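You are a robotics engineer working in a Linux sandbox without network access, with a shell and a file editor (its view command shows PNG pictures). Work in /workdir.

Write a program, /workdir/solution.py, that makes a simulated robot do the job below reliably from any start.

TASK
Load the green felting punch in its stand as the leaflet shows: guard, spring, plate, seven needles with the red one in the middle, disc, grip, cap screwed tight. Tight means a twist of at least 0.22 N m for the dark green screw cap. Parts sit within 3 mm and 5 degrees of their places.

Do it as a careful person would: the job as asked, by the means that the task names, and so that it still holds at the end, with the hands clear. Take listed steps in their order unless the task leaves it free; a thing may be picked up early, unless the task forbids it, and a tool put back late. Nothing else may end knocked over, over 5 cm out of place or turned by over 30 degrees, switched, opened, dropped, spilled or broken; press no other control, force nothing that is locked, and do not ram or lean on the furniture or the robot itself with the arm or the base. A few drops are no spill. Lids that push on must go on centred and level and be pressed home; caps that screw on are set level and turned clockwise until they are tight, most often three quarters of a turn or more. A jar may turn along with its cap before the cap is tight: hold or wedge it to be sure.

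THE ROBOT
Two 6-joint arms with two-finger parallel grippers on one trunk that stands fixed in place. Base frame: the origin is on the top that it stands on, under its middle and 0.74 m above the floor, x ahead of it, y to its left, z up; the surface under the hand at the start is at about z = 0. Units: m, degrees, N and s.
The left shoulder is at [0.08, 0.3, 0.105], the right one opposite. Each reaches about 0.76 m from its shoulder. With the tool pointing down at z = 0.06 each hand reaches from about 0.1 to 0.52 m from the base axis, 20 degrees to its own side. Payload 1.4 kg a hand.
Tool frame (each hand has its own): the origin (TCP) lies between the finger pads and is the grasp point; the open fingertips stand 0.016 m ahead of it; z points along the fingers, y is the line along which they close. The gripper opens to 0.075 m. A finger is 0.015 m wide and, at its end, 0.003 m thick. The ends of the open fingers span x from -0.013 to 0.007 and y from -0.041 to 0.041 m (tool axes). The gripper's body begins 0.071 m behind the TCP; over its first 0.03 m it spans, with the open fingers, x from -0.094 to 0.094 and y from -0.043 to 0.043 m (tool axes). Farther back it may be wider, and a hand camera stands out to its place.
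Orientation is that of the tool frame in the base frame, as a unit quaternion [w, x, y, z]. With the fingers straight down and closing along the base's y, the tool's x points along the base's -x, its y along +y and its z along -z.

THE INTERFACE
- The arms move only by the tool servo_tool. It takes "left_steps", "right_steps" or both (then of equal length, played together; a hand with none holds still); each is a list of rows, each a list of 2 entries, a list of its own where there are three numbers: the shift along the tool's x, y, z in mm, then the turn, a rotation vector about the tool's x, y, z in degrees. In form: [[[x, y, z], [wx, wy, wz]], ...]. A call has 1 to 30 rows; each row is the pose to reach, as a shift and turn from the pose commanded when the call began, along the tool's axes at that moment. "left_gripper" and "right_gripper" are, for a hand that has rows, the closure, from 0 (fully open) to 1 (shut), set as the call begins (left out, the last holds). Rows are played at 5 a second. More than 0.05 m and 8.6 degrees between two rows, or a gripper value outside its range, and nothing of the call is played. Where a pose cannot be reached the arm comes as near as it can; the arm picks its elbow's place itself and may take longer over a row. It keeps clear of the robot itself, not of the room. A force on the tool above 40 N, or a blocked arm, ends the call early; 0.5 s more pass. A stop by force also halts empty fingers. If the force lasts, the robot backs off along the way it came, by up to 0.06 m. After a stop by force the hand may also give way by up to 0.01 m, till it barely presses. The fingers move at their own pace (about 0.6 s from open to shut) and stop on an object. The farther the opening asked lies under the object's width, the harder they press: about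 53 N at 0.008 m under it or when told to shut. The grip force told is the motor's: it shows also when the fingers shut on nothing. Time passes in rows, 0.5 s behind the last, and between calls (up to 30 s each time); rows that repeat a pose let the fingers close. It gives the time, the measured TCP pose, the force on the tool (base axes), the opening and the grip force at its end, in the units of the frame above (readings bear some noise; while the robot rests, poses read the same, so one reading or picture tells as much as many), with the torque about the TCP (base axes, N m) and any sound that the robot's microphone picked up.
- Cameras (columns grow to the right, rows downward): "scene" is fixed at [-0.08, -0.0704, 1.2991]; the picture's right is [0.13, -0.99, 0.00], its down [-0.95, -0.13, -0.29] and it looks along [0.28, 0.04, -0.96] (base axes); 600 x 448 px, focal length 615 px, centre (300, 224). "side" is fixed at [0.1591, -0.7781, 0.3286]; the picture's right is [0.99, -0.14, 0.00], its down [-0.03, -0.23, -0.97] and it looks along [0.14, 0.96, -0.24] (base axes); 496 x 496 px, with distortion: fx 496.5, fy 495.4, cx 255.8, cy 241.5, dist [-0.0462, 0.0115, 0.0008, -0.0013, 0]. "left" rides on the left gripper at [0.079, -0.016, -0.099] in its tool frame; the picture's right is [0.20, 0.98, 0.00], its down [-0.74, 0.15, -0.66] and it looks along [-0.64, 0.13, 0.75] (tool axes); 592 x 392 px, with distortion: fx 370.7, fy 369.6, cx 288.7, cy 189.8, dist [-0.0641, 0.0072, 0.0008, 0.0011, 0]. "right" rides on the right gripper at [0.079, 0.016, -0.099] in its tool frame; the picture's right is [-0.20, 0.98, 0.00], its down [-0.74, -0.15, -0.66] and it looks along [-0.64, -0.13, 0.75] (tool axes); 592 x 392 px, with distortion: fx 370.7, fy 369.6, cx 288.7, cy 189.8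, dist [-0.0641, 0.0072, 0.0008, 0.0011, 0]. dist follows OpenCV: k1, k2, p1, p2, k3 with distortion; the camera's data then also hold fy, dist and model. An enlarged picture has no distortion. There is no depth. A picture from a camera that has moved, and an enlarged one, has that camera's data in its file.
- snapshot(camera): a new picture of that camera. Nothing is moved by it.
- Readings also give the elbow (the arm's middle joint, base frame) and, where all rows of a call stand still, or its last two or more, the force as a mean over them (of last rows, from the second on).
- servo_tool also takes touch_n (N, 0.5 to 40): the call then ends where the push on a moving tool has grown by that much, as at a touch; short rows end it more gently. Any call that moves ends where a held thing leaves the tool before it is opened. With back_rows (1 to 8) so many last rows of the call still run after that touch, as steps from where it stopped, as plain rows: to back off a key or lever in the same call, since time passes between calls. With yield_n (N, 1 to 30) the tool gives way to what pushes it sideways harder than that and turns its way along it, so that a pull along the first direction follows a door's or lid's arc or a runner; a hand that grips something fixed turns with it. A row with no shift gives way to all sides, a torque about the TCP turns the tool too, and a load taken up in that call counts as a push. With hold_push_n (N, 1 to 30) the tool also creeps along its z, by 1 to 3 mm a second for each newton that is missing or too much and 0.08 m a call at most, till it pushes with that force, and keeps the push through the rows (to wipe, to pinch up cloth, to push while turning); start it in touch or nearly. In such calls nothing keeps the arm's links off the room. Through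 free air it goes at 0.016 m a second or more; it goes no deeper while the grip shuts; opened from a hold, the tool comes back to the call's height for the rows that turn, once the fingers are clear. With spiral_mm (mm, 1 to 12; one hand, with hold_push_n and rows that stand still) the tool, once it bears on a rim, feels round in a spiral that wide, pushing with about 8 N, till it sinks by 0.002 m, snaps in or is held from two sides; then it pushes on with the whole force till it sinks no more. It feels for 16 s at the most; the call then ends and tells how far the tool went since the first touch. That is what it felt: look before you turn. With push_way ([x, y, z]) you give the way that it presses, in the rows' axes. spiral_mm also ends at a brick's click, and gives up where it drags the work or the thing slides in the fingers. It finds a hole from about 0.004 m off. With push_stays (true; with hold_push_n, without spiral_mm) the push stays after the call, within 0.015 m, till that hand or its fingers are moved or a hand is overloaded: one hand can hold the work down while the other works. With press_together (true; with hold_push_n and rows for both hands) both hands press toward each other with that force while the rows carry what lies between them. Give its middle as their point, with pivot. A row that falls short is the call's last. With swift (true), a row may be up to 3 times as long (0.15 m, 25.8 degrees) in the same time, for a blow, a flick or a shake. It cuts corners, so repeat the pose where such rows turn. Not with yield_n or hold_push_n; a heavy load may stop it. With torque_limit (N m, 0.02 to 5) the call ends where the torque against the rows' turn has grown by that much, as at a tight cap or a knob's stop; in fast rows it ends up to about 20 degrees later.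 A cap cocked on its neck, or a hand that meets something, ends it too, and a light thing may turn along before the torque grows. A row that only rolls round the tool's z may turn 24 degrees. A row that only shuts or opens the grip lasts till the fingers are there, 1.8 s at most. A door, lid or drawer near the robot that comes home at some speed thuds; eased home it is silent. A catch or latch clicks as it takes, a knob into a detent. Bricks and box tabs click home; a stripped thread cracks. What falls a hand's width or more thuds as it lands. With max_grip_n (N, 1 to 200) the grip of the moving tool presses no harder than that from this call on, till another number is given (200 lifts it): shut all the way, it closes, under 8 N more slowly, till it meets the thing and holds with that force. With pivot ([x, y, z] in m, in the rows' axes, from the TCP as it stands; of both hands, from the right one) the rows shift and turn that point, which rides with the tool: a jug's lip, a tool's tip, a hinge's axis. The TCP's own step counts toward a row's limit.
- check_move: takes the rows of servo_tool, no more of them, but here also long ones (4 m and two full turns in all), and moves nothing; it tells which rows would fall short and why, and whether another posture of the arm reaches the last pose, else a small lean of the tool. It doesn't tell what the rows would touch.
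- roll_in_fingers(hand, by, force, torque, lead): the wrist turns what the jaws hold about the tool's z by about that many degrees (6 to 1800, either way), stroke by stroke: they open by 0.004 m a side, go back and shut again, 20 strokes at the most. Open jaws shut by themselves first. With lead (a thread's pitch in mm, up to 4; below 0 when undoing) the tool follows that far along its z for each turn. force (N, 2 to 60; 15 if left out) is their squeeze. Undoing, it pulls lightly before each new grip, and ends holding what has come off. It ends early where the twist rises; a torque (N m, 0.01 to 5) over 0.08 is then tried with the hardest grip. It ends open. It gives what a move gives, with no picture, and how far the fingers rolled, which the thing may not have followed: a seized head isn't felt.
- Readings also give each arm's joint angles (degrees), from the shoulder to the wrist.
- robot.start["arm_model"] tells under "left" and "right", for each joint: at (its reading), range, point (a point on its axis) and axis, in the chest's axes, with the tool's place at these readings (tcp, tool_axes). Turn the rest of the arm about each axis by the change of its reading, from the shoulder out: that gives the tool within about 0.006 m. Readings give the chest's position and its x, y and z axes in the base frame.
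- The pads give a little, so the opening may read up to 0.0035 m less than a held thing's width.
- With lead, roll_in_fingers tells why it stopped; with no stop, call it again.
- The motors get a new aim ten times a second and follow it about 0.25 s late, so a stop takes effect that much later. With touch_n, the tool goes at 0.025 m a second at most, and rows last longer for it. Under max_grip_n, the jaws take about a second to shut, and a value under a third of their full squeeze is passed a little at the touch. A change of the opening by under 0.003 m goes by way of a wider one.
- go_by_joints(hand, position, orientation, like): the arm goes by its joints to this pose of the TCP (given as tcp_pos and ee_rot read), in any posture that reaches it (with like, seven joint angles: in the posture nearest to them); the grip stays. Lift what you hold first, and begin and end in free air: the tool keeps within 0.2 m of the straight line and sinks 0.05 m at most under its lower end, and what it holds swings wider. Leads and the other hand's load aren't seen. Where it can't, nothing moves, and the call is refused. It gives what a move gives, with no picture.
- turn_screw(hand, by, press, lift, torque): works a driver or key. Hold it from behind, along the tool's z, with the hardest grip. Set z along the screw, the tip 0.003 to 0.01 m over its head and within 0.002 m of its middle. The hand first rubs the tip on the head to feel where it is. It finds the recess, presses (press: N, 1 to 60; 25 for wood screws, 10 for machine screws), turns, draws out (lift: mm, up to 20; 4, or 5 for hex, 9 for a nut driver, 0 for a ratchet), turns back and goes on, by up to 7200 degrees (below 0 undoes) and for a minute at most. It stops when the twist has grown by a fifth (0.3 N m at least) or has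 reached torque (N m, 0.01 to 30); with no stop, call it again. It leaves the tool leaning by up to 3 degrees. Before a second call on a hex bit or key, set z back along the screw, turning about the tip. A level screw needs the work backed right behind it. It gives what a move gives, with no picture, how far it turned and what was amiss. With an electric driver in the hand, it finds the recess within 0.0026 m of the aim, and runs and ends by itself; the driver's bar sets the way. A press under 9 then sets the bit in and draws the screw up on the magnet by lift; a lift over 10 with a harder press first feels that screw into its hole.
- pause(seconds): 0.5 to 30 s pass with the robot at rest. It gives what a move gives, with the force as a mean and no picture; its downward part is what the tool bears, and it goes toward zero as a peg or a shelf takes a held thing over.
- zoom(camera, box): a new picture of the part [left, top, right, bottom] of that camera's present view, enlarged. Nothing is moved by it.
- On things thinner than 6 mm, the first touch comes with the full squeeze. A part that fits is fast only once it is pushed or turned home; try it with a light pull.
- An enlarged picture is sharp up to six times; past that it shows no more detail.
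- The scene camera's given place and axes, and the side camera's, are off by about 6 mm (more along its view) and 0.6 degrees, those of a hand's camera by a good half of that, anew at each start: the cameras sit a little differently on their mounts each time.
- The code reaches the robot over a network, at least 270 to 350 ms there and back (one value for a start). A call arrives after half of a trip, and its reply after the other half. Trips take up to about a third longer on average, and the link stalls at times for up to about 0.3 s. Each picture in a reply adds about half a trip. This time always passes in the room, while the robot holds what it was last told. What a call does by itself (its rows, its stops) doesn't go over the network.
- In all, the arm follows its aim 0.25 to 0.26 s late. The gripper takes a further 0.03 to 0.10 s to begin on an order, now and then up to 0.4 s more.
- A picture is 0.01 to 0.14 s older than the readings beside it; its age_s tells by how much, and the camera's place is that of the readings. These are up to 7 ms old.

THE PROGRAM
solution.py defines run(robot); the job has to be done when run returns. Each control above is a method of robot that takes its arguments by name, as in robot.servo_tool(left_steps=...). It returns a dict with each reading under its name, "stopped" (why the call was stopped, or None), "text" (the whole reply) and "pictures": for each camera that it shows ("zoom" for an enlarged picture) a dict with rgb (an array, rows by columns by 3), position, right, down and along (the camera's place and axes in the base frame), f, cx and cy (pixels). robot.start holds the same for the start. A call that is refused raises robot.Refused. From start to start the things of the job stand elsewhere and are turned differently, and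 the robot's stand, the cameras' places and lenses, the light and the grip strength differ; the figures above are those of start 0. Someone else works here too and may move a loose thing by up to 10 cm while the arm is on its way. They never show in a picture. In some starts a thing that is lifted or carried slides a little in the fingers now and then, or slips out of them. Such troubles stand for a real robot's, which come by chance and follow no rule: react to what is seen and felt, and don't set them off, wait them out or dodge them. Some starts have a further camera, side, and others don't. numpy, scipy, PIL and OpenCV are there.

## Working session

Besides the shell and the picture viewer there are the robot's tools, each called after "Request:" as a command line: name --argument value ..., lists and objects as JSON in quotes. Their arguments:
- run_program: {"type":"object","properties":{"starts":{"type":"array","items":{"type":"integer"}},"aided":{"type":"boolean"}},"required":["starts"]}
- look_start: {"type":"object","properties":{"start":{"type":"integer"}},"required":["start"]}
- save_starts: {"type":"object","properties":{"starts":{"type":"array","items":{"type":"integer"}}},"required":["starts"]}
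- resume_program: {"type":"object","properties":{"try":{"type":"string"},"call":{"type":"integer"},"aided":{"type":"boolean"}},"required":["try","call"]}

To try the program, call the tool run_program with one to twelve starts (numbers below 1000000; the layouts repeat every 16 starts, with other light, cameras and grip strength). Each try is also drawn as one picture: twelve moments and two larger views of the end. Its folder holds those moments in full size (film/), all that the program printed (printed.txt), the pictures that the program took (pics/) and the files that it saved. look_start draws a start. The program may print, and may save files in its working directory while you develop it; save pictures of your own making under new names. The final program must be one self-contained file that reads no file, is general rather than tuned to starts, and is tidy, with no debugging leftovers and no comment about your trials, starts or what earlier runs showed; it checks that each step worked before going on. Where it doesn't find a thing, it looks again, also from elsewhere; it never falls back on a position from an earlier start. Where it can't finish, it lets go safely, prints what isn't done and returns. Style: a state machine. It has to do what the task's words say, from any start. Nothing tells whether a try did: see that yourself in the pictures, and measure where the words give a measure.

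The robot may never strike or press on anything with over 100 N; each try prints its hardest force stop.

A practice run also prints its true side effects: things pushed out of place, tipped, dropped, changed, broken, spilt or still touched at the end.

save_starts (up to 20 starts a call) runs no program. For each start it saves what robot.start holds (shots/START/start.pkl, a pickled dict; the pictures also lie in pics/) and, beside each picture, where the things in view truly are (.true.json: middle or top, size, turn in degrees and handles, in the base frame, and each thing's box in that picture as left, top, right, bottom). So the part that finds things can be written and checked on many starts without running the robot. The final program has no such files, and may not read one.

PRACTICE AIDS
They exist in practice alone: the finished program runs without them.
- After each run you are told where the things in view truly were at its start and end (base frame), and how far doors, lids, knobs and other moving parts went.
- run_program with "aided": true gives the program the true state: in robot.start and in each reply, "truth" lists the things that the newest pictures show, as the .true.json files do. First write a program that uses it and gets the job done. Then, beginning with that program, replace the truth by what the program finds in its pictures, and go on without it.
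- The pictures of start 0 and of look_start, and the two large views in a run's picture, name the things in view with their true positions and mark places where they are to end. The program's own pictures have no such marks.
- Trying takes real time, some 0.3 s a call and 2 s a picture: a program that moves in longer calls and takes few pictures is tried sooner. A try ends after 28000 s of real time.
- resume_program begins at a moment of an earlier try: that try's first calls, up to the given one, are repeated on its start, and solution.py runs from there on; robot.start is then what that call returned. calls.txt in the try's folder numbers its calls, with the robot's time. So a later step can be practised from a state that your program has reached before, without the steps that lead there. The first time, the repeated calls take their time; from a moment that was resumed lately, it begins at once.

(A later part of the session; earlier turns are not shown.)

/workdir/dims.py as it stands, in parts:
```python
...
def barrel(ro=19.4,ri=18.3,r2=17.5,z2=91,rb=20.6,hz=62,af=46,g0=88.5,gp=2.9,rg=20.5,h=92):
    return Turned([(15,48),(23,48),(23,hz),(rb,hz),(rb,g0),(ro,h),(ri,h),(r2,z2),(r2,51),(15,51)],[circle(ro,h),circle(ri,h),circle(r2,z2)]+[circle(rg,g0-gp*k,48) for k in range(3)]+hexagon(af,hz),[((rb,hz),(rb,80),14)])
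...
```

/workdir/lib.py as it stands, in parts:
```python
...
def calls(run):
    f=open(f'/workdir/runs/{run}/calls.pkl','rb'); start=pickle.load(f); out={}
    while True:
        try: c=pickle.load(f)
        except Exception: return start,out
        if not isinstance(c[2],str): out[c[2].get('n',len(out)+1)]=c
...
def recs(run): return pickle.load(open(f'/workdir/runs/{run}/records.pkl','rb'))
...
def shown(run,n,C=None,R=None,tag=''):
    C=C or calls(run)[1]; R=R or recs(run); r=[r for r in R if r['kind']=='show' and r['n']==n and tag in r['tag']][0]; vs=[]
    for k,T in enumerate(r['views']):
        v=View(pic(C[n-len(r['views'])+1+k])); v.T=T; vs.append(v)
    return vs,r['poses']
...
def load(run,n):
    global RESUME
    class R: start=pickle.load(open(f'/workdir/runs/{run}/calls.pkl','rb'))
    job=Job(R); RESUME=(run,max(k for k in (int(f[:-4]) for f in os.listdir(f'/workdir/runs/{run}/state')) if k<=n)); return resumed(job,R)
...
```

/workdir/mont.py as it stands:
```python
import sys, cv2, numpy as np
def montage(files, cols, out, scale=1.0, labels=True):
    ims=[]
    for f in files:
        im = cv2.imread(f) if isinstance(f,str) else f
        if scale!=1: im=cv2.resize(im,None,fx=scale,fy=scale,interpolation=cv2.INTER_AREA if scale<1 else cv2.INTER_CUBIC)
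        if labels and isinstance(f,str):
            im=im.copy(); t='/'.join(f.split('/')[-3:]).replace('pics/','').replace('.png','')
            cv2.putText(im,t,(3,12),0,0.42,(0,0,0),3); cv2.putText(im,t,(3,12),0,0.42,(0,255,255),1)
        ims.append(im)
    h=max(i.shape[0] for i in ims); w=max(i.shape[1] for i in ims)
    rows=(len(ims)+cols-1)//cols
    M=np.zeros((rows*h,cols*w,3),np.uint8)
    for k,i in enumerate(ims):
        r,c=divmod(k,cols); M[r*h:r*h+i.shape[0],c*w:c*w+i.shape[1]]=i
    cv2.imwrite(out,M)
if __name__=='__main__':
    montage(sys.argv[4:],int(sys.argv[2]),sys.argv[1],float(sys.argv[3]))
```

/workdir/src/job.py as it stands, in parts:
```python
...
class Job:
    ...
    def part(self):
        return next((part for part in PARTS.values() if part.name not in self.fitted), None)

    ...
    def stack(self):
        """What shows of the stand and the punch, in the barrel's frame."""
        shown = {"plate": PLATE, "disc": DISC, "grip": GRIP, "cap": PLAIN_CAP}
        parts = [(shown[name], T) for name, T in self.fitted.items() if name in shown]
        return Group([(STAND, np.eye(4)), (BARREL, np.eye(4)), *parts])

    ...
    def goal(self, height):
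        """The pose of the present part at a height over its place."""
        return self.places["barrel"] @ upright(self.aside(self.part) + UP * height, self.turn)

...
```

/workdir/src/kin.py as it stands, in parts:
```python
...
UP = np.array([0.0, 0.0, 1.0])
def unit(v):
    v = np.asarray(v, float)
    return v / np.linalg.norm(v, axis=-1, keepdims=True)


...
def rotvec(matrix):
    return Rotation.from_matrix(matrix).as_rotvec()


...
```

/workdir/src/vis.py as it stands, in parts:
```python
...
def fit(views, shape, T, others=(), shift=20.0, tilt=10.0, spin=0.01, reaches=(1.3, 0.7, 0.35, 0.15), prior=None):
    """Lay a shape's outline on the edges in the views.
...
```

```bash
cd /workdir && python3 mont.py v/m.png 2 1.0 runs/024_start65/dbg/0495_lost.jpg runs/024_start65/dbg/0498_lost.jpg; cat src/vis.py
```

```text
class View:
    """One undistorted picture and the pose of its camera (columns: right, down, along)."""

    def __init__(self, picture):
        self.T = camera_pose(picture)
        self.f = float(picture["f"])
        self.centre = np.array([picture["cx"], picture["cy"]]) - 0.5
        self.rgb = np.asarray(picture["rgb"], np.uint8)
        self.size = np.array(self.rgb.shape[1::-1])
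        self.smooth = cv2.GaussianBlur(self.rgb.astype(np.float32), (0, 0), 0.7)

    @property
    def eye(self):
        return self.T[:3, 3]

    def project(self, points):
        p = (np.asarray(points, float) - self.eye) @ self.T[:3, :3]
        return self.centre + self.f * p[..., :2] / np.maximum(p[..., 2:], 1.0)

    def rays(self, pixels):
        xy = (np.asarray(pixels, float) - self.centre) / self.f
        return unit(np.concatenate([xy, np.ones_like(xy[..., :1])], -1) @ self.T[:3, :3].T)

    def on_level(self, pixels, height):
        rays = self.rays(pixels)
        return self.eye + rays * ((height - self.eye[2]) / rays[..., 2:])

    def pixels_per_mm(self, point):
        return self.f / max((point - self.eye) @ self.T[:3, 2], 1.0)

    def shows(self, pixels, border=2):
        return ((pixels >= border) & (pixels <= self.size - 1 - border)).all(-1)

    def sample(self, pixels, image=None):
        image = self.smooth if image is None else image
        pixels = np.asarray(pixels, np.float32)
        grid = pixels.reshape(len(pixels), -1, 2)
        values = cv2.remap(image, grid, None, cv2.INTER_LINEAR, borderMode=cv2.BORDER_REPLICATE)
        return values.reshape(pixels.shape[:-1] + image.shape[2:])


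def edge_field(image, blur):
    """Edge direction at each pixel as a doubled-angle vector, near unit length on clear edges."""
    gx = cv2.Sobel(image, cv2.CV_32F, 1, 0, scale=0.125)
    gy = cv2.Sobel(image, cv2.CV_32F, 0, 1, scale=0.125)
    xx, yy, xy = (gx * gx).mean(2), (gy * gy).mean(2), (gx * gy).mean(2)
    floor = max(4 * float(np.percentile(xx + yy, 35)), 0.6)
    return cv2.GaussianBlur(np.dstack([xx - yy, 2 * xy]) / (xx + yy + floor)[..., None], (0, 0), blur)


def circle(radius, height, count=72, centre=(0.0, 0.0)):
    a = np.arange(count) * 2 * np.pi / count
    points = np.c_[centre[0] + radius * np.cos(a), centre[1] + radius * np.sin(a), np.full(count, height)]
    return points, np.c_[-np.sin(a), np.cos(a), np.zeros(count)]


def line(a, b, count):
    a, b = np.asarray(a, float), np.asarray(b, float)
    return a + np.outer((np.arange(count) + 0.5) / count, b - a), np.tile(unit(b - a), (count, 1))


def join(curves):
    return np.vstack([c[0] for c in curves]), np.vstack([c[1] for c in curves])


def flagged(sharp, rounded):
    """An outline: points, tangents and which of them lie on sharp edges and not on silhouettes."""
    points, tangents = join([*sharp, *rounded])
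    return points, tangents, np.arange(len(points)) < sum(len(curve[0]) for curve in sharp)


class Turned:
    """A solid of revolution: its section, its sharp edges and the walls that give a silhouette."""

    CELL = 0.1

    def __init__(self, section, edges, walls):
        section = np.array(section, float)
        self.radius, self.low, self.high = section[:, 0].max(), section[:, 1].min(), section[:, 1].max()
        cells = np.round((section - [0, self.low]) / self.CELL).astype(np.int32) + [0, 1]
        self.solid = np.zeros((cells[:, 1].max() + 2, cells[:, 0].max() + 2), np.uint8)
        cv2.fillPoly(self.solid, [cells], 1)
        self.edges = join(edges)
        self.walls = join([line(*wall) for wall in walls])

    def contains(self, points):
        r = np.minimum(np.hypot(points[..., 0], points[..., 1]) / self.CELL + 0.5, self.solid.shape[1] - 1)
        z = np.clip((points[..., 2] - self.low) / self.CELL + 1.5, 0, self.solid.shape[0] - 1)
        return self.solid[z.astype(int), r.astype(int)] > 0

    def silhouettes(self, eye):
        (r, z), (dr, dz) = self.walls[0].T, self.walls[1].T
        cosine = (r + dr * (eye[2] - z) / dz) / max(np.hypot(eye[0], eye[1]), 1e-6)
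        real = np.abs(cosine) < 1
        for side in (1, -1):
            a = np.arctan2(eye[1], eye[0]) + side * np.arccos(np.clip(cosine, -1, 1))
            points = np.c_[r * np.cos(a), r * np.sin(a), z][real]
            normals = np.c_[dz * np.cos(a), dz * np.sin(a), -dr][real]
            yield points, unit(np.cross(normals, eye - points))

    def outline(self, eye):
        return flagged([self.edges], self.silhouettes(eye))


class Domed(Turned):
    """A solid of revolution whose top edge is rounded with the given radius."""

    def __init__(self, radius, height, rounding, edges, walls):
        a = np.linspace(0, np.pi / 2, 12)
        arc = np.c_[radius - rounding + rounding * np.cos(a), height - rounding + rounding * np.sin(a)]
        super().__init__([(0, 0), (radius, 0), *arc, (0, height)], edges, walls)
        self.rounding = rounding
        self.core = circle(radius - rounding, height - rounding, 96)[0]

    def silhouettes(self, eye):
        yield from super().silhouettes(eye)
        outward, toward = unit(self.core * [1, 1, 0]), eye - self.core
        a, b = (toward * outward).sum(1), toward[:, 2]
        slope = np.arctan2(b, a) - np.arccos(np.minimum(self.rounding / np.hypot(a, b), 1))
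        normals = outward * np.cos(slope)[:, None] + UP * np.sin(slope)[:, None]
        rim, real = self.core + self.rounding * normals, (slope > 0) & (slope < np.pi / 2)
        yield rim[real], unit(np.cross(normals, eye - rim))[real]


class Wire:
    """A round wire along a curve; it shows as two edges, and some marks, and hides next to nothing."""

    def __init__(self, points, tangents, radii, marks=()):
        self.points, self.tangents, self.marks = points, tangents, marks
        self.radii = np.broadcast_to(radii, len(points))
        self.low, self.high = (points[:, 2] - self.radii).min(), (points[:, 2] + self.radii).max()
        self.radius = (np.hypot(*points[:, :2].T) + self.radii).max()

    def contains(self, points):
        return np.zeros(points.shape[:-1], bool)

    def outline(self, eye):
        aside = unit(np.cross(self.tangents, eye - self.points)) * self.radii[:, None]
        facing = [unit(points[:, :2]) @ unit(eye[:2]) > 0.6 for points, _ in self.marks]
        return flagged([], [(self.points + aside, self.tangents), (self.points - aside, self.tangents),
                            *((points[near], tangents[near]) for (points, tangents), near in zip(self.marks, facing))])


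def oblong(x, y, half):
    return (np.abs(x) < half[0]) & (np.abs(y) < half[1])


class Box:
    """An upright box round the origin, by its half sides, the heights of its foot and top, and its bore."""

    def __init__(self, half, low, high, bore=0.0):
        self.half, self.low, self.high, self.bore = np.array(half), low, high, bore
        corners = self.half * [(1, 1), (-1, 1), (-1, -1), (1, -1)]
        ends = [((*corners[i - 1], high), (*corners[i], high)) for i in range(4)]
        ends += [((*corner, low), (*corner, high)) for corner in corners]
        self.edges = join([line(a, b, int(np.linalg.norm(np.subtract(a, b)) / 4) + 1) for a, b in ends])

    def contains(self, points):
        x, y, z = np.moveaxis(points, -1, 0)
        return oblong(x, y, self.half) & (z > self.low) & (z < self.high) & (np.hypot(x, y) >= self.bore)

    def outline(self, eye):
        return flagged([self.edges], [])


class Jaws:
    """The two fingers at an opening, in the tool's frame."""

    low, high = 0.0, 16.0
    OUTER = join([line((5.55, 2.84, 15.89), (5.74, 7.56, -11.15), 20), line((4.89, 0.6, 16.71), (4.89, 1.4, 16.71), 3),
                  line((5.74, 7.56, -11.15), (6.01, 15.39, -30.49), 12)])
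    INNER = join([line((4.81, 0.07, 16.22), (-5.77, 0.07, 16.12), 8),
                  line((-5.77, 0.07, 16.12), (-21.74, 0.21, -1.52), 14)])

    def __init__(self, opening):
        self.half = opening / 2

    def contains(self, points):
        x, y, z = points[..., 0], np.abs(points[..., 1]) - self.half, points[..., 2]
        thickness = np.interp(z, [-70, -30, -11, 16], [18, 15, 7.4, 2.8])
        return (y > 0.3) & (y < thickness) & (x < 5.5) & (x > np.maximum(0.88 * z - 20, -90)) & (z < 16.3) & (z > -95)

    def outline(self, eye):
        curves = []
        for side in (1, -1):
            shown = [self.OUTER, self.INNER] if self.half - side * eye[1] > 8 else [self.OUTER]
            curves += [((points + [0, self.half, 0]) * [1, side, 1], along * [1, side, 1]) for points, along in shown]
        return flagged([], curves)


class Group:
    """Several shapes, each with its pose, as one."""

    def __init__(self, members):
        self.members = [(shape, T, inv(T)) for shape, T in members]
        self.low = min(T[2, 3] + shape.low for shape, T in members)
        self.high = max(T[2, 3] + shape.high for shape, T in members)

    def contains(self, points):
        return np.any([shape.contains(apply(back, points)) for shape, _, back in self.members], 0)

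    def outline(self, eye):
        outlines = [(T, *shape.outline(apply(back, eye))) for shape, T, back in self.members]
        points, tangents = join([(apply(T, points), tangents @ T[:3, :3].T) for T, points, tangents, _ in outlines])
        return points, tangents, np.concatenate([sharp for *_, sharp in outlines])


SIGHT = np.r_[np.arange(1.0, 6.0, 0.5), np.arange(6.0, 30.0, 1.0), np.arange(30.0, 110.0, 2.0)]


def visible_outline(view, shape, T, others=()):
    """The points and tangents of a shape's outline (own frame) that a view shows."""
    eye = apply(inv(T), view.eye)
    points, tangents, sharp = shape.outline(eye)
    sight = points[:, None] + unit(eye - points)[:, None] * SIGHT[:, None]
    hidden = shape.contains(sight) & (sharp[:, None] | (SIGHT >= 6))
    for other, place in others:
        hidden |= other.contains(apply(inv(place) @ T, sight))
    seen = ~hidden.any(1) & view.shows(view.project(apply(T, points)))
    return points[seen], tangents[seen]


def in_picture(view, T, points, tangents):
    """Pixels and unit normals of outline points."""
    pixels = view.project(apply(T, points))
    along = view.project(apply(T, points + 0.05 * tangents)) - pixels
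    return pixels, unit(along[:, ::-1] * [1, -1] + 1e-12)


def moved(T, step, about):
    """A pose shifted by step[:3] and turned by step[3:] about a point."""
    R = rot(step[3:])
    return pose(R @ T[:3, :3], R @ (T[:3, 3] - about) + about + step[:3])


def nearest_edges(view, pixels, normals, reach):
    """Offset along each normal to the likeliest edge, and how clear that edge is (0 to 1)."""
    offsets = np.arange(-np.ceil(2 * reach) - 2, np.ceil(2 * reach) + 2.1, 0.5)
    across = normals[:, None, ::-1] * [1, -1]
    grid = pixels[:, None] + normals[:, None] * offsets[:, None]
    strip = [view.sample(grid + across * k) for k in (-2.0, 0.0, 2.0)]
    profile = sum(strip) / 3
    slope = np.sqrt(((profile[:, 2:] - profile[:, :-2]) ** 2).mean(2))
    sideways = np.sqrt(((strip[2] - strip[0])[:, 2:-2] ** 2).mean(2)) / 4
    before, peak, after = slope[:, :-2], slope[:, 1:-1], slope[:, 2:]
    place = offsets[2:-2] + np.clip(0.25 * (before - after) / (before - 2 * peak + after - 1e-6), -0.25, 0.25)
    clear = peak**2 / (peak**2 + 6 * sideways**2 + 1.5) * ((peak >= before) & (peak > after))
    best = np.argmax(clear * peak**0.4 * np.exp(-0.5 * (place / reach) ** 2), 1)
    rows = np.arange(len(pixels))
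    return place[rows, best], clear[rows, best]


def fit(views, shape, T, others=(), shift=20.0, tilt=10.0, spin=0.01, reaches=(1.3, 0.7, 0.35, 0.15), prior=None):
    """Lay a shape's outline on the edges in the views.

    shift (mm), tilt and spin (degrees) say how far the pose may stray from the prior,
    and reaches (mm) how far edges are sought in each round.
    Returns the pose and, for each view, the share of the outline that lies on an edge.
    """
    prior = T if prior is None else prior
    middle = [0, 0, (shape.low + shape.high) / 2]
    stiffness = 1 / np.r_[[shift] * 3, np.radians([tilt, tilt, spin])] ** 2
    support = [0.0] * len(views)
    for reach in reaches:
        outlines = [visible_outline(view, shape, T, others) for view in views]
        for _ in range(3):
            about, frame = apply(T, middle), np.eye(6)
            frame[3:, 3:] = T[:3, :3]
            stray = np.r_[about - apply(prior, middle), rotvec(T[:3, :3] @ prior[:3, :3].T)]
            H = frame @ np.diag(stiffness) @ frame.T
            g = -H @ stray
            for k, (view, (points, tangents)) in enumerate(zip(views, outlines)):
                if len(points) < 12:
                    support[k] = 0.0
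                    continue
                pixels, normals = in_picture(view, T, points, tangents)
                width = max(reach * view.pixels_per_mm(about), 0.6 + reach)
                offsets, clear = nearest_edges(view, pixels, normals, width)
                J = edge_jacobian(view, apply(T, points), normals, about)
                weights = clear / (1 + (offsets / (0.9 * width)) ** 2) ** 2
                H += J.T @ (J * weights[:, None])
                g += J.T @ (weights * offsets)
                support[k] = float(np.mean(clear * (np.abs(offsets) < 1.0)))
            T = moved(T, np.linalg.solve(H, g), about)
    return T, support


def edge_jacobian(view, points, normals, about):
    p = (points - view.eye) @ view.T[:3, :3]
    slope = np.c_[normals, -(normals * p[:, :2]).sum(1) / p[:, 2]] * (view.f / p[:, 2:]) @ view.T[:3, :3].T
    return np.c_[slope, np.cross(points - about, slope)]


def doubled(normals):
    return np.c_[normals[:, 0] ** 2 - normals[:, 1] ** 2, 2 * normals[:, 0] * normals[:, 1]].astype(np.float32)


def slide(field, pixels, normals, span):
    """Match of an outline with an edge field for every shift of up to span pixels."""
    padded = cv2.copyMakeBorder(field, span, span, span, span, cv2.BORDER_CONSTANT, value=0)
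    cells = np.clip(np.round(pixels).astype(int), 0, np.array(field.shape[1::-1]) - 1)
    low, high = cells.min(0), cells.max(0)
    template = np.zeros((*(high - low + 1)[::-1], 2), np.float32)
    np.add.at(template, (cells[:, 1] - low[1], cells[:, 0] - low[0]), doubled(normals))
    window = padded[low[1]:high[1] + 2 * span + 1, low[0]:high[0] + 2 * span + 1]
    return cv2.matchTemplate(window, template, cv2.TM_CCORR) / len(pixels)


def search(view, shape, T, others=(), span=20.0, depths=(-8, -4, 0, 4, 8), tilts=(0,), spins=(0,), keep=3):
    """The likeliest poses near T, by sliding the outline over the picture (span and depths in mm)."""
    about = apply(T, [0, 0, shape.high])
    shrink = min(1.0, 2.0 / view.pixels_per_mm(about))
    field = edge_field(cv2.resize(view.smooth, None, fx=shrink, fy=shrink, interpolation=cv2.INTER_AREA), 0.7)
    cells = int(span * view.pixels_per_mm(about) * shrink) + 1
    ray = unit(about - view.eye)
    level = unit(np.cross(ray, T[:3, 2]) + 1e-9)
    found = []
    for nod, roll, spin in itertools.product(tilts, tilts, spins):
        turned = moved(T, np.r_[0, 0, 0, np.radians(level * nod + ray * roll + T[:3, 2] * spin)], about)
        points, tangents = visible_outline(view, shape, turned, others)
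        if len(points) < 12:
            continue
        for depth in depths:
            trial = moved(turned, np.r_[ray * depth, 0, 0, 0], about)
            pixels, normals = in_picture(view, trial, points, tangents)
            _, score, _, at = cv2.minMaxLoc(slide(field, (pixels + 0.5) * shrink - 0.5, normals, cells))
            new_ray = view.rays(view.project(about) + (np.array(at) - cells) / shrink)
            found.append((score, moved(trial, np.r_[0, 0, 0, np.cross(ray, new_ray)], view.eye)))
    return [trial for _, trial in sorted(found, key=lambda item: -item[0])[:keep]]


def find(view, shape, T, others=(), shift=20.0, tilt=10.0, spin=0.01, **where):
    """Search for a shape near T and fit it. Returns its pose and support."""
    fits = [fit([view], shape, trial, others, shift, tilt, spin, prior=pose(T[:3, :3], trial[:3, 3]))
            for trial in search(view, shape, T, others, **where)]
    best, support = max(fits, key=lambda item: item[1][0], default=(T, [0.0]))
    return best, support[0]


def best_match(views, shape, trials, others=()):
    """The trial pose whose outline lies best on the edges in the views."""
    scores = np.zeros(len(trials))
    for view in views:
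        field = edge_field(view.smooth, 1.2)
        points, tangents = visible_outline(view, shape, trials[len(trials) // 2], others)
        for k, trial in enumerate(trials if len(points) else ()):
            pixels, normals = in_picture(view, trial, points, tangents)
            scores[k] += (view.sample(pixels, field) * doubled(normals)).sum() / len(points)
    return trials[np.argmax(scores)]


def find_in_pair(views, shape, T, others=(), tilt=10.0, spin=0.01, **where):
    """Find a shape near T in the first view, then along that line of sight in the second, and fit it to both."""
    fits = [(T, [0.0, 0.0])]
    for trial in search(views[0], shape, T, others, depths=(0,), **where):
        trial = fit(views[:1], shape, trial, others, tilt=tilt, spin=spin)[0]
        ray = unit(apply(trial, [0, 0, shape.high / 2]) - views[0].eye)
        trial = best_match(views[1:], shape, [shifted(trial, ray * d) for d in np.arange(-7, 7.1, 0.25)], others)
        fits.append(fit(views, shape, trial, others, tilt=tilt, spin=spin, reaches=(0.7, 0.35, 0.15)))
    return max(fits, key=lambda item: sum(item[1]))


def warmth(rgb):
    """Near 0.6 on red or yellow paint, near 0 on steel."""
    return (rgb[..., 0] - rgb[..., 2]) / (rgb[..., 0] + rgb[..., 2] + 20)
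```

View /workdir/v/m.png

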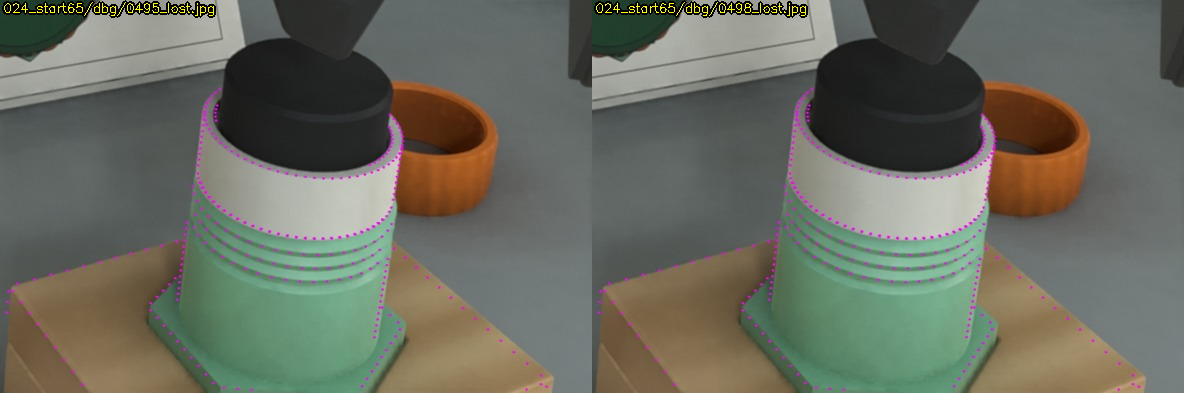

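```bash
cd /workdir && grep -E "calibrate |errors|mount|seen " runs/024_start65/notes.txt | cut -c1-200; grep "register left" runs/024_start65/notes.txt | awk '{print $1,$NF}' | tr '\n' ' '; echo; cat lib.py; cat an_reg.py
```

```text
[1] mount left [ 0.74 -1.43  0.98] 0.92
[5] mount right [ 0.74  0.57 -2.42] 0.95
[23] STATE calibrate guard t 16.8
[27] calibrate left [56.55  7.24 90.66 82.1  90.   -8.45] [-20.02  -5.73   4.14] [-2.56  1.21 -1.83] 0.64
[31] calibrate left [ 56.58  14.74  84.43  71.63  86.49 -10.48] [ 1.72 -0.81 -1.03] [-0.99 -0.35  0.58] 0.81
[35] calibrate left [ 50.88   4.96 103.38  69.96  87.61 -56.23] [-0.56  1.32 -0.13] [-0.41 -0.26  0.39] 0.8
[39] calibrate left [ 59.2   -9.82 116.47  63.46  86.84  -7.85] [-0.74 -1.79  2.86] [-0.58 -0.14  0.42] 0.8
[43] calibrate left [58.72  7.53 94.29 61.37 94.32 20.73] [ 0.48 -1.04  0.26] [-0.45  0.17  0.44] 0.79
[43] errors left [ 0.32  0.02  0.33  1.85  2.1   2.46 18.79 -7.79 -0.81  0.01] [0.4  1.13 0.94 0.42 0.18 0.08]
[50] calibrate right [ 56.84   7.5   86.17  78.72  87.51 -18.  ] [-15.59  13.85   4.26] [1.51 0.92 0.42] 0.68
[54] calibrate right [ 59.6   22.44  73.69  75.42  86.34 -15.19] [ 0.95  0.29 -0.29] [ 0.6  -0.18  0.39] 0.8
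[58] calibrate right [ 61.73   5.75  97.49  57.31 104.04  39.18] [ 0.57 -0.68  0.5 ] [ 0.07 -0.33  0.21] 0.81
[62] calibrate right [ 59.2   -2.69 109.1   64.8   86.33 -15.63] [-1.    0.39 -0.2 ] [0.34 0.06 0.22] 0.81
[66] calibrate right [ 56.28  13.42  86.33  68.35  76.72 -47.6 ] [ 0.22  0.13 -0.82] [0.26 0.23 0.22] 0.8
[66] errors right [ 0.23  0.57 -0.05  0.66  1.37  0.21 13.54 -8.23  0.16 -0.01] [0.52 0.46 0.7  0.25 0.18 0.05]
[75] seen guard [-2.21 -0.41  1.51] 0.11 0.84
[110] seen spring [-5.44 -0.82 -2.55] 0.34 0.52
[149] seen plate [-0.43  6.66 -1.25] 0.76 0.87
[468] seen disc [-3.6  -2.09 -3.92] 0.13 0.85
[88] 0.76 [93] 0.78 [96] 0.77 [101] 0.75 [126] 0.73 [129] 0.64 [132] 0.68 [138] 0.65 [142] 0.77 [163] 0.76 [167] 0.81 [170] 0.78 [173] 0.77 [177] 0.8 [209] 0.66 [213] 0.76 [216] 0.74 [219] 0.64 [223] 0.75 [246] 0.64 [250] 0.77 [253] 0.77 [256] 0.71 [260] 0.8 [284] 0.61 [288] 0.73 [291] 0.76 [294] 0.74 [298] 0.82 [322] 0.7 [325] 0.78 [328] 0.76 [331] 0.64 [335] 0.81 [359] 0.74 [362] 0.76 [365] 0.71 [368] 0.63 [372] 0.7 [395] 0.75 [406] 0.77 [409] 0.75 [412] 0.66 [415] 0.62 [419] 0.69 [442] 0.71 [446] 0.78 [449] 0.78 [452] 0.75 [455] 0.65 [459] 0.73 [484] 0.66 [488] 0.54 [491] 0.53 [495] 0.3 [498] 0.28 [501] 0.29 [504] 0.3 [507] 0.3 [510] 0.31 
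import pickle,sys,glob,os,json,time
exec(compile(''.join(open(f'/workdir/src/{n}.py').read() for n in ('kin','vis','shapes','arm','scene','job','dev') if os.path.exists(f'/workdir/src/{n}.py')),'/workdir/solution.py','exec'))
from mont import montage
DEV['dir']='/workdir/v/dbg'; DEV['log']=sys.stdout
def calls(run):
    f=open(f'/workdir/runs/{run}/calls.pkl','rb'); start=pickle.load(f); out={}
    while True:
        try: c=pickle.load(f)
        except Exception: return start,out
        if not isinstance(c[2],str): out[c[2].get('n',len(out)+1)]=c
def pic(c):
    p=list(c[2]['pictures'].values())[0]; return dict(p,rgb=cv2.imdecode(p['rgb'],1))
def recs(run): return pickle.load(open(f'/workdir/runs/{run}/records.pkl','rb'))
def overlay(view,items,scale=1,others=()):
    im=cv2.resize(view.rgb[:,:,::-1],None,fx=scale,fy=scale,interpolation=cv2.INTER_CUBIC)
    for k,(sh,T) in enumerate(items):
        p,t=visible_outline(view,sh,T,others)
        for u in (view.project(apply(T,p))+.5)*scale-.5: cv2.circle(im,tuple(np.round(u*16).astype(int)),12,(255,0,255),-1,cv2.LINE_AA,4)
    return np.ascontiguousarray(im[::-1,::-1]) if view.T[2,1]>0 else im
import inspect
def tune(make,samples,keys=None,its=10,tilt=3,spin=.01,shift=5,reach0=4):
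    d={k:p.default for k,p in inspect.signature(make).parameters.items()}; ks=keys or list(d)
    for it in range(its):
        sh=make(**d); shs=[make(**{**d,k:d[k]+.001}) for k in ks]; A=np.eye(len(ks))*2.; b=np.zeros(len(ks)); sup=[]
        reach=reach0 if it<3 else 2 if it<6 else 1
        for x in samples:
            v,T,oth=x
            if shift>.01: T,_=fit([v],sh,T,oth,spin=spin,tilt=tilt,shift=shift,reaches=(reach/5,)); x[1]=T
            eye=apply(inv(T),v.eye); p,t=visible_outline(v,sh,T,oth)
            if len(p)<5: continue
            uv,nn=in_picture(v,T,p,t); o,c=nearest_edges(v,uv,nn,reach); w=c/(1+(o/(.7*reach))**2)**2; sup.append(np.mean(c*(abs(o)<1)))
            Jp=edge_jacobian(v,apply(T,p),nn,apply(T,[0,0,sh.high])); Jd=[]
            for s2 in shs:
                p2=s2.outline(eye)[0]; p2=p2[cdist(p,p2).argmin(1)]; Jd.append(np.clip(((v.project(apply(T,p2))-uv)*nn).sum(1)/.001,-30,30))
            Jd=np.array(Jd).T; P=np.diag(1/np.r_[[shift]*3,np.radians([tilt]*3)]**2)
            Hpp=Jp.T@(Jp*w[:,None])+P; Hpd=Jp.T@(Jd*w[:,None]); gp=Jp.T@(w*o)
            A+=Jd.T@(Jd*w[:,None])-Hpd.T@np.linalg.solve(Hpp,Hpd); b+=Jd.T@(w*o)-Hpd.T@np.linalg.solve(Hpp,gp)
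        for k,s in zip(ks,np.linalg.solve(A,b)): d[k]+=s
    print({k:round(float(x),2) for k,x in d.items()},len(samples),np.round(np.percentile(sup,[10,50,90]),2)); return make(**d)
def plot(series,size=(330,300),title='',lim=None,lines=False):
    im=np.full((size[1],size[0],3),255,np.uint8); al=np.vstack([s for s in series if len(s)] or [np.zeros((1,2))])
    lo,hi=(al.min(0),al.max(0)) if lim is None else np.array(lim,float); sp=np.maximum(hi-lo,1e-3); lo=lo-.08*sp; sp=sp*1.14
    f=lambda p:(int((p[0]-lo[0])/sp[0]*size[0]),int(size[1]-(p[1]-lo[1])/sp[1]*size[1]))
    for ax in (0,1):
        st=min([m*10.**e for m in (1,2,5) for e in range(-3,4)],key=lambda s:abs(np.log(sp[ax]/s/7)))
        for v in np.arange(np.ceil(lo[ax]/st),(lo[ax]+sp[ax])/st)*st:
            a,b=lo.copy(),lo+sp; a[ax]=b[ax]=v; cv2.line(im,f(a),f(b),(150,)*3 if abs(v)<1e-9 else (225,)*3); cv2.putText(im,f'{v:g}',(f(a)[0]+1,f(a)[1]-2),0,.33,(0,0,0))
    C=[(200,60,0),(0,0,220),(0,150,0),(200,0,200),(0,160,220),(0,0,0)]
    for k,s in enumerate(series):
        for p in s: cv2.circle(im,f(p),2,C[k%6],-1)
        if lines and len(s): cv2.polylines(im,[np.array([f(p) for p in s])],False,C[k%6])
    cv2.putText(im,title,(40,14),0,.45,(0,0,0)); cv2.rectangle(im,(0,0),(size[0]-1,size[1]-1),(0,0,0)); return im
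def shown(run,n,C=None,R=None,tag=''):
    C=C or calls(run)[1]; R=R or recs(run); r=[r for r in R if r['kind']=='show' and r['n']==n and tag in r['tag']][0]; vs=[]
    for k,T in enumerate(r['views']):
        v=View(pic(C[n-len(r['views'])+1+k])); v.T=T; vs.append(v)
    return vs,r['poses']
def vws(x):
    vs=[View(p) for p in x['pics']]
    for v,T in zip(vs,x['T']): v.T=T
    return vs
def tru(x,name): return next((t for t in x['truth'] or [] if t['name']==NAMES[name]),{})
def load(run,n):
    global RESUME
    class R: start=pickle.load(open(f'/workdir/runs/{run}/calls.pkl','rb'))
    job=Job(R); RESUME=(run,max(k for k in (int(f[:-4]) for f in os.listdir(f'/workdir/runs/{run}/state')) if k<=n)); return resumed(job,R)
def true_xy(s):
    tr={t['name']:t for k in (s%16,s%16+16) for f in glob.glob(f'/workdir/shots/{k}/pics/*.true.json') for t in json.load(open(f))['things']}
    p={k:np.array(tr[v]['centre'][:2])*1000 for k,v in NAMES.items() if v in tr}; p.setdefault('barrel',np.array([265,19.] if s%16==1 else [215,-30.])); return p
import re,glob,sys,numpy as np,collections
np.set_printoptions(precision=2,suppress=True)
D=collections.defaultdict(list)
for d in sorted(glob.glob(f'runs/{sys.argv[1]}_start*')):
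    for l in open(d+'/notes.txt'):
        m=re.match(r'\[(\d+)\] STATE (\w+) (\w*)',l)
        if m: st=m[3] or 'screw'
        m=re.match(r'\[(\d+)\] +register \w+ \[([^\]]*)\] (.*)',l)
        if m: D[st].append((np.linalg.norm(np.array(m[2].split(),float)),float(m[3])))
for k,v in D.items():
    v=np.array(v); print(k,len(v),'support',np.percentile(v[:,1],[0,5,25,50,90]),'shift',np.percentile(v[:,0],[50,90,99,100]))
```

```bash
cd /workdir && cat > an_tilt.py <<'EOF'
from lib import *
import lib
for run in sys.argv[1:]:
    start,C=calls(run); R=recs(run); out=[]
    for r in R:
        if r['kind']=='show' and (r['tag'].startswith('placed') or r['tag']=='lost' or r['tag']=='measure disc'):
            if 'needle' in r['tag'] and r['tag'][-1] in '1245': continue
            vs,poses=shown(run,r['n'],C,R,r['tag']); job=load(run,r['n']-1); barrel=job.places['barrel']; stack=job.stack()
            oth=[(job.part.shape,poses[0] if r['tag']!='lost' else job.goal(job.part.seat))]
            s=f"{run[-2:]} {r['n']} {r['tag']:16s}"
            for v in vs:
                T0,s0=fit([v],stack,barrel if r['tag']!='lost' else poses[0],oth,tilt=.1,spin=.1)
                T,s1=fit([v],stack,T0,oth,tilt=1.5,spin=.5)
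                w=np.degrees(rotvec(T[:3,:3]@barrel[:3,:3].T)); d=unit((barrel[:3,3]-v.eye)*[1,1,0])
                s+=f" | {s0[0]:.2f}>{s1[0]:.2f} roll {w@d:5.2f} nod {w@np.cross(UP,d):5.2f} yaw {w[2]:5.2f}"
            print(s)
EOF
python3 an_tilt.py 024_start65 024_start60 024_start64
```

```text
65 101 placed guard     | 0.68>0.74 roll  0.35 nod -0.48 yaw  0.48 | 0.74>0.74 roll -0.63 nod -0.18 yaw  0.19
65 143 placed spring    | 0.77>0.77 roll -0.47 nod -0.22 yaw  0.40 | 0.78>0.79 roll  0.14 nod -0.22 yaw  0.02
65 178 placed plate     | 0.77>0.79 roll -0.44 nod -0.25 yaw  0.18 | 0.71>0.71 roll  0.09 nod -0.52 yaw -0.20
65 224 placed red needle | 0.75>0.76 roll -0.92 nod -0.23 yaw -0.05 | 0.61>0.63 roll -0.63 nod -0.19 yaw -0.69
65 336 placed needle 3  | 0.81>0.80 roll -0.62 nod -0.18 yaw -0.09 | 0.58>0.61 roll -0.83 nod  0.01 yaw -0.68
65 460 placed needle 6  | 0.73>0.74 roll -1.09 nod -0.06 yaw -0.33 | 0.56>0.59 roll -0.70 nod  0.02 yaw -0.66
65 484 measure disc     | 0.65>0.69 roll -1.01 nod  0.13 yaw -0.77 | 0.66>0.71 roll -1.29 nod -0.40 yaw -0.61
65 488 measure disc     | 0.49>0.62 roll -0.86 nod  0.04 yaw -0.55 | 0.55>0.67 roll -1.24 nod -0.93 yaw -0.57
65 491 measure disc     | 0.51>0.60 roll -0.89 nod  0.05 yaw -0.71 | 0.54>0.67 roll -1.19 nod -0.85 yaw -0.48
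65 495 lost             | 0.34>0.65 roll -1.21 nod -0.93 yaw -0.44
65 498 lost             | 0.33>0.65 roll -1.20 nod -0.91 yaw -0.40
65 501 lost             | 0.35>0.65 roll -1.20 nod -0.94 yaw -0.43
65 504 lost             | 0.33>0.65 roll -1.19 nod -0.92 yaw -0.38
65 507 lost             | 0.35>0.65 roll -1.20 nod -0.92 yaw -0.44
65 510 lost             | 0.35>0.66 roll -1.19 nod -0.92 yaw -0.47
60 110 placed guard     | 0.84>0.83 roll -0.29 nod -0.36 yaw -0.02 | 0.83>0.83 roll  0.30 nod -0.15 yaw -0.17
60 156 placed spring    | 0.89>0.87 roll -0.36 nod -0.18 yaw -0.06 | 0.83>0.84 roll  0.36 nod -0.12 yaw -0.19
60 216 placed plate     | 0.92>0.91 roll -0.40 nod -0.16 yaw  0.02 | 0.68>0.82 roll  0.58 nod -0.48 yaw  0.05
60 266 placed red needle | 0.87>0.87 roll -0.39 nod -0.13 yaw -0.41 | 0.60>0.64 roll -0.46 nod  0.24 yaw -0.87
60 378 placed needle 3  | 0.85>0.83 roll -0.32 nod -0.23 yaw -0.18 | 0.60>0.63 roll -0.49 nod  0.06 yaw -1.09
60 490 placed needle 6  | 0.88>0.87 roll -0.33 nod -0.12 yaw -0.07 | 0.57>0.60 roll -0.54 nod  0.16 yaw -1.01
60 514 measure disc     | 0.64>0.67 roll -0.49 nod  0.63 yaw -0.50 | 0.72>0.80 roll -0.84 nod -0.48 yaw -0.63
60 518 measure disc     | 0.60>0.69 roll -0.65 nod  0.44 yaw -0.55 | 0.63>0.73 roll -0.81 nod -0.63 yaw -0.74
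60 523 measure disc     | 0.59>0.67 roll -0.54 nod  0.40 yaw -0.80 | 0.65>0.75 roll -0.79 nod -0.65 yaw -0.70
60 526 measure disc     | 0.55>0.66 roll -0.50 nod  0.25 yaw -0.81 | 0.64>0.76 roll -0.78 nod -0.87 yaw -0.84
60 529 measure disc     | 0.53>0.66 roll -0.54 nod  0.25 yaw -0.60 | 0.67>0.77 roll -0.79 nod -0.85 yaw -0.85
60 533 placed disc      | 0.65>0.68 roll -0.64 nod  0.37 yaw -0.56 | 0.58>0.74 roll -0.79 nod -0.75 yaw -0.51
60 580 placed grip      | 0.69>0.74 roll -0.58 nod  0.36 yaw -0.15 | 0.56>0.67 roll -0.38 nod -0.78 yaw -0.03
60 640 placed cap       | 0.78>0.85 roll -0.44 nod -0.38 yaw -0.04 | 0.82>0.85 roll -0.28 nod -0.48 yaw  0.28
64 106 placed guard     | 0.83>0.83 roll -0.43 nod -0.20 yaw  0.26 | 0.81>0.80 roll  0.03 nod -0.45 yaw -0.38
64 141 placed spring    | 0.88>0.88 roll -0.42 nod -0.21 yaw  0.13 | 0.80>0.81 roll -0.19 nod -0.13 yaw -0.31
64 182 placed plate     | 0.65>0.73 roll -0.14 nod -0.55 yaw  0.37 | 0.63>0.70 roll -0.01 nod -0.61 yaw -0.71
64 228 placed red needle | 0.86>0.87 roll -0.46 nod -0.32 yaw -0.12 | 0.70>0.76 roll -0.65 nod -0.22 yaw -0.74
64 340 placed needle 3  | 0.82>0.82 roll -0.49 nod -0.19 yaw -0.11 | 0.59>0.62 roll -0.89 nod -0.19 yaw -0.84
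64 454 placed needle 6  | 0.86>0.86 roll -0.50 nod -0.11 yaw  0.04 | 0.57>0.61 roll -1.05 nod -0.19 yaw -0.70
64 480 measure disc     | 0.58>0.69 roll -1.26 nod  0.05 yaw -0.76 | 0.74>0.78 roll -0.71 nod -0.27 yaw -0.45
64 483 measure disc     | 0.50>0.66 roll -1.17 nod -0.02 yaw -0.67 | 0.68>0.71 roll -0.70 nod -0.83 yaw -0.21
64 486 measure disc     | 0.49>0.63 roll -1.24 nod -0.05 yaw -0.51 | 0.71>0.73 roll -0.69 nod -0.80 yaw -0.34
64 489 measure disc     | 0.46>0.62 roll -1.17 nod -0.02 yaw -0.55 | 0.71>0.75 roll -0.68 nod -0.84 yaw -0.17
64 493 placed disc      | 0.52>0.66 roll -1.26 nod  0.02 yaw -0.51 | 0.69>0.72 roll -0.68 nod -0.90 yaw -0.17
64 559 placed grip      | 0.56>0.67 roll -1.13 nod -0.38 yaw -0.54 | 0.56>0.58 roll -0.17 nod -1.23 yaw  0.43
64 593 placed cap       | 0.60>0.89 roll -1.25 nod  0.28 yaw  0.09 | 0.69>0.69 roll -0.40 nod -1.18 yaw  0.11
```

```bash
cd /workdir && cat n.sh; ./n.sh 024_start62 86 100 trim 190; echo; ./n.sh 024_start64 505 528 trim 190; echo; grep -E "calibrate " runs/024_start71/notes.txt | cut -c1-160; echo;  ./n.sh 024_start52 520 536 xx 220
```

```text
#!/bin/bash
# n.sh run from to [pattern to drop]
awk -v a=$2 -v b=$3 '{n=substr($1,2,length($1)-2)+0; if(n>=a&&n<=b)print}' runs/$1/notes.txt | grep -v "${4:-trim\|register\|choose}" | sed -E 's/ +/ /g; s/\[ /[/g; s/ \]/]/g' | cut -c1-${5:-170}
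[88] STATE insert guard t 125.9
[89] register right [-1.43 -0.16 -0.27] 0.79
[90] register left [-0.27 0.41 -0.68] 0.83
[90] measure guard foot [-1.3 1.09 111.98] tilt [-0.22 -0.77] change [-0.52 -0.32 -0.69] [0.82 0.68] 14.5 TRUE [-2. 1.] t0 z[0.112, 0.147]
[92] register right [1.28 -0.47 0.23] 0.86
[93] register left [-0.11 0.06 0.07] 0.83
[93] measure guard foot [1. -0.13 97.1] tilt [-0.2 -0.41] change [-0.17 -0.01 -0.13] [0.84 0.22] 14.7 TRUE [1. 0.] t0 z[0.095, 0.13]
[93] TROUBLE insert the guard is not seen in the hand
[93] STATE recover guard t 129.8
[94] STATE carry guard t 133.7
[94] place room 15.0

[512] STATE insert grip t 726.1
[513] register right [-0.93 -2.76 -0.38] 0.54
[514] register left [-0.64 2.32 1.27] 0.64
[514] measure grip foot [-0.91 -3.41 136.99] tilt [0.03 -0.01] change [0.32 0.35 1.2] [0.69 0.37] 48.4 TRUE [-2. -2.] t0 z[0.137, 0.157]
[518] register right [2.04 1.74 -2.3] 0.62
[519] register left [1.2 -1.95 -1.67] 0.72
[519] measure grip foot [0.14 0.04 118.45] tilt [0.51 0.48] change [-1.69 -1.75 1.2] [0.57 0.23] 48.4 TRUE [-1. 1.] t1 z[0.119, 0.14]
[519] TROUBLE insert the grip is not seen in the hand
[519] STATE recover grip t 733.5
[521] STATE carry grip t 740.4
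[521] place room 11.78

[23] STATE calibrate guard t 15.7
[27] calibrate left [ 63.66  17.29  74.84  80.02  88.43 -11.23] [ 8.04  5.4  -3.56] [1.28 4.01 1.65] 0.75
[31] calibrate left [ 59.94  26.38  70.1   70.38  83.66 -12.62] [-1.78 -2.16  0.29] [-0.25  0.45  0.2 ] 0.82
[35] calibrate left [ 56.08  26.64  75.97  79.87  87.65 -56.74] [-2.17  0.86 -1.18] [ 0.03  0.36 -0.14] 0.84
[39] calibrate left [ 61.16   9.98  96.77  67.89  86.21 -11.81] [-0.56 -1.91 -0.15] [-0.35  0.81 -0.3 ] 0.88
[43] calibrate left [62.05 28.77 66.52 71.96 92.79 18.16] [-0.25 -0.52  0.48] [-0.52  0.55  0.07] 0.84
[50] calibrate right [ 53.75  -4.55 102.37  82.18  90.   -11.25] [  9.23 -48.87  -3.79] [ -6.52   5.55 -10.02] 0.4
[54] calibrate right [ 53.16   5.67  93.01  81.32  90.   -11.84] [  4.72 -47.32   6.39] [-9.78  6.34 -6.16] 0.49
[58] calibrate right [ 60.56 -12.61 110.32  66.5  108.31  48.  ] [ 15.95 -44.97 -12.58] [-3.88  7.16 -1.44] 0.66
[62] calibrate right [ 40.81 -15.91 120.59  73.77  83.58 -21.23] [-2.97 -1.11 -5.59] [-2.39 -0.83  0.3 ] 0.83
[66] calibrate right [ 41.3    0.53 102.3   73.66  76.74 -50.37] [-2.3   0.2   0.74] [0.17 0.98 0.01] 0.83
[66] TROUBLE calibrate the right camera does not find the barrel
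[80] STATE calibrate guard t 99.2
[84] calibrate right [ 43.65  -9.53 100.47  80.73  83.77 -18.19] [-0.82 -2.07 -0.06] [0.27 0.19 0.26] 0.82
[88] calibrate right [ 46.01   8.56  92.82  77.78  87.17 -16.49] [-0.53  0.31  0.17] [0.84 0.58 0.26] 0.85
[92] calibrate right [ 47.46  -7.37 111.62  62.89 103.99  37.33] [0.01 0.19 0.53] [0.57 0.45 0.3 ] 0.82
[96] calibrate right [ 43.73 -15.52 121.09  73.63  86.79 -18.74] [-0.19 -0.04  0.17] [0.36 0.37 0.16] 0.81
[100] calibrate right [ 41.69   0.95 101.57  74.53  76.87 -49.88] [-0.75  0.64 -0.08] [0.66 0.51 0.22] 0.82
[539] STATE calibrate disc t 721.9

[524] seen disc [0.77 3.43 2.25] 0.21 0.88
[525] trim [-4.96 -0.08 -1.48 0.21 1.23 -0.92] [0. 0.74 0. 0. 0. 4.73]
[526] trim [-5.01 2.09 1.7 1.29 0.53 -0.35] [0. -1.33 0.38 0.52 -1.25 0.75]
[527] trim [-5.86 0.68 -0.78 0.39 1.35 -0.47] [0.58 -0.44 0.51 0. 0. 3.53]
[528] trim [-6.54 0.14 -0.46 0.65 1.86 -0.75] [-0.4 0. 0. 1.05 -1.4 0.83]
[529] trim [-6.43 0.55 -0.11 0.7 1.79 -0.66] [0. 0. 0. 0.89 -1.03 1.47]
[530] trim [-6.74 1.22 0. 0.75 1.75 -0.52] [0. 0. 0. 0. 0. 7.94]
[531] trim [-11.99 2.96 -0.62 1.39 2.95 1.13] [0.29 0. 0. 0. 0. 13.57]
[532] STOP ["right hand out of reach, approached as far as the arm can: row 2 (row 2: the arm would meet the robot's body; short by 0.002 m and 3.0 degrees)"]
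[533] TROUBLE pick the right arm was stopped: out of reach
[533] STATE recover disc t 737.0
[536] STATE survey disc t 742.8
```

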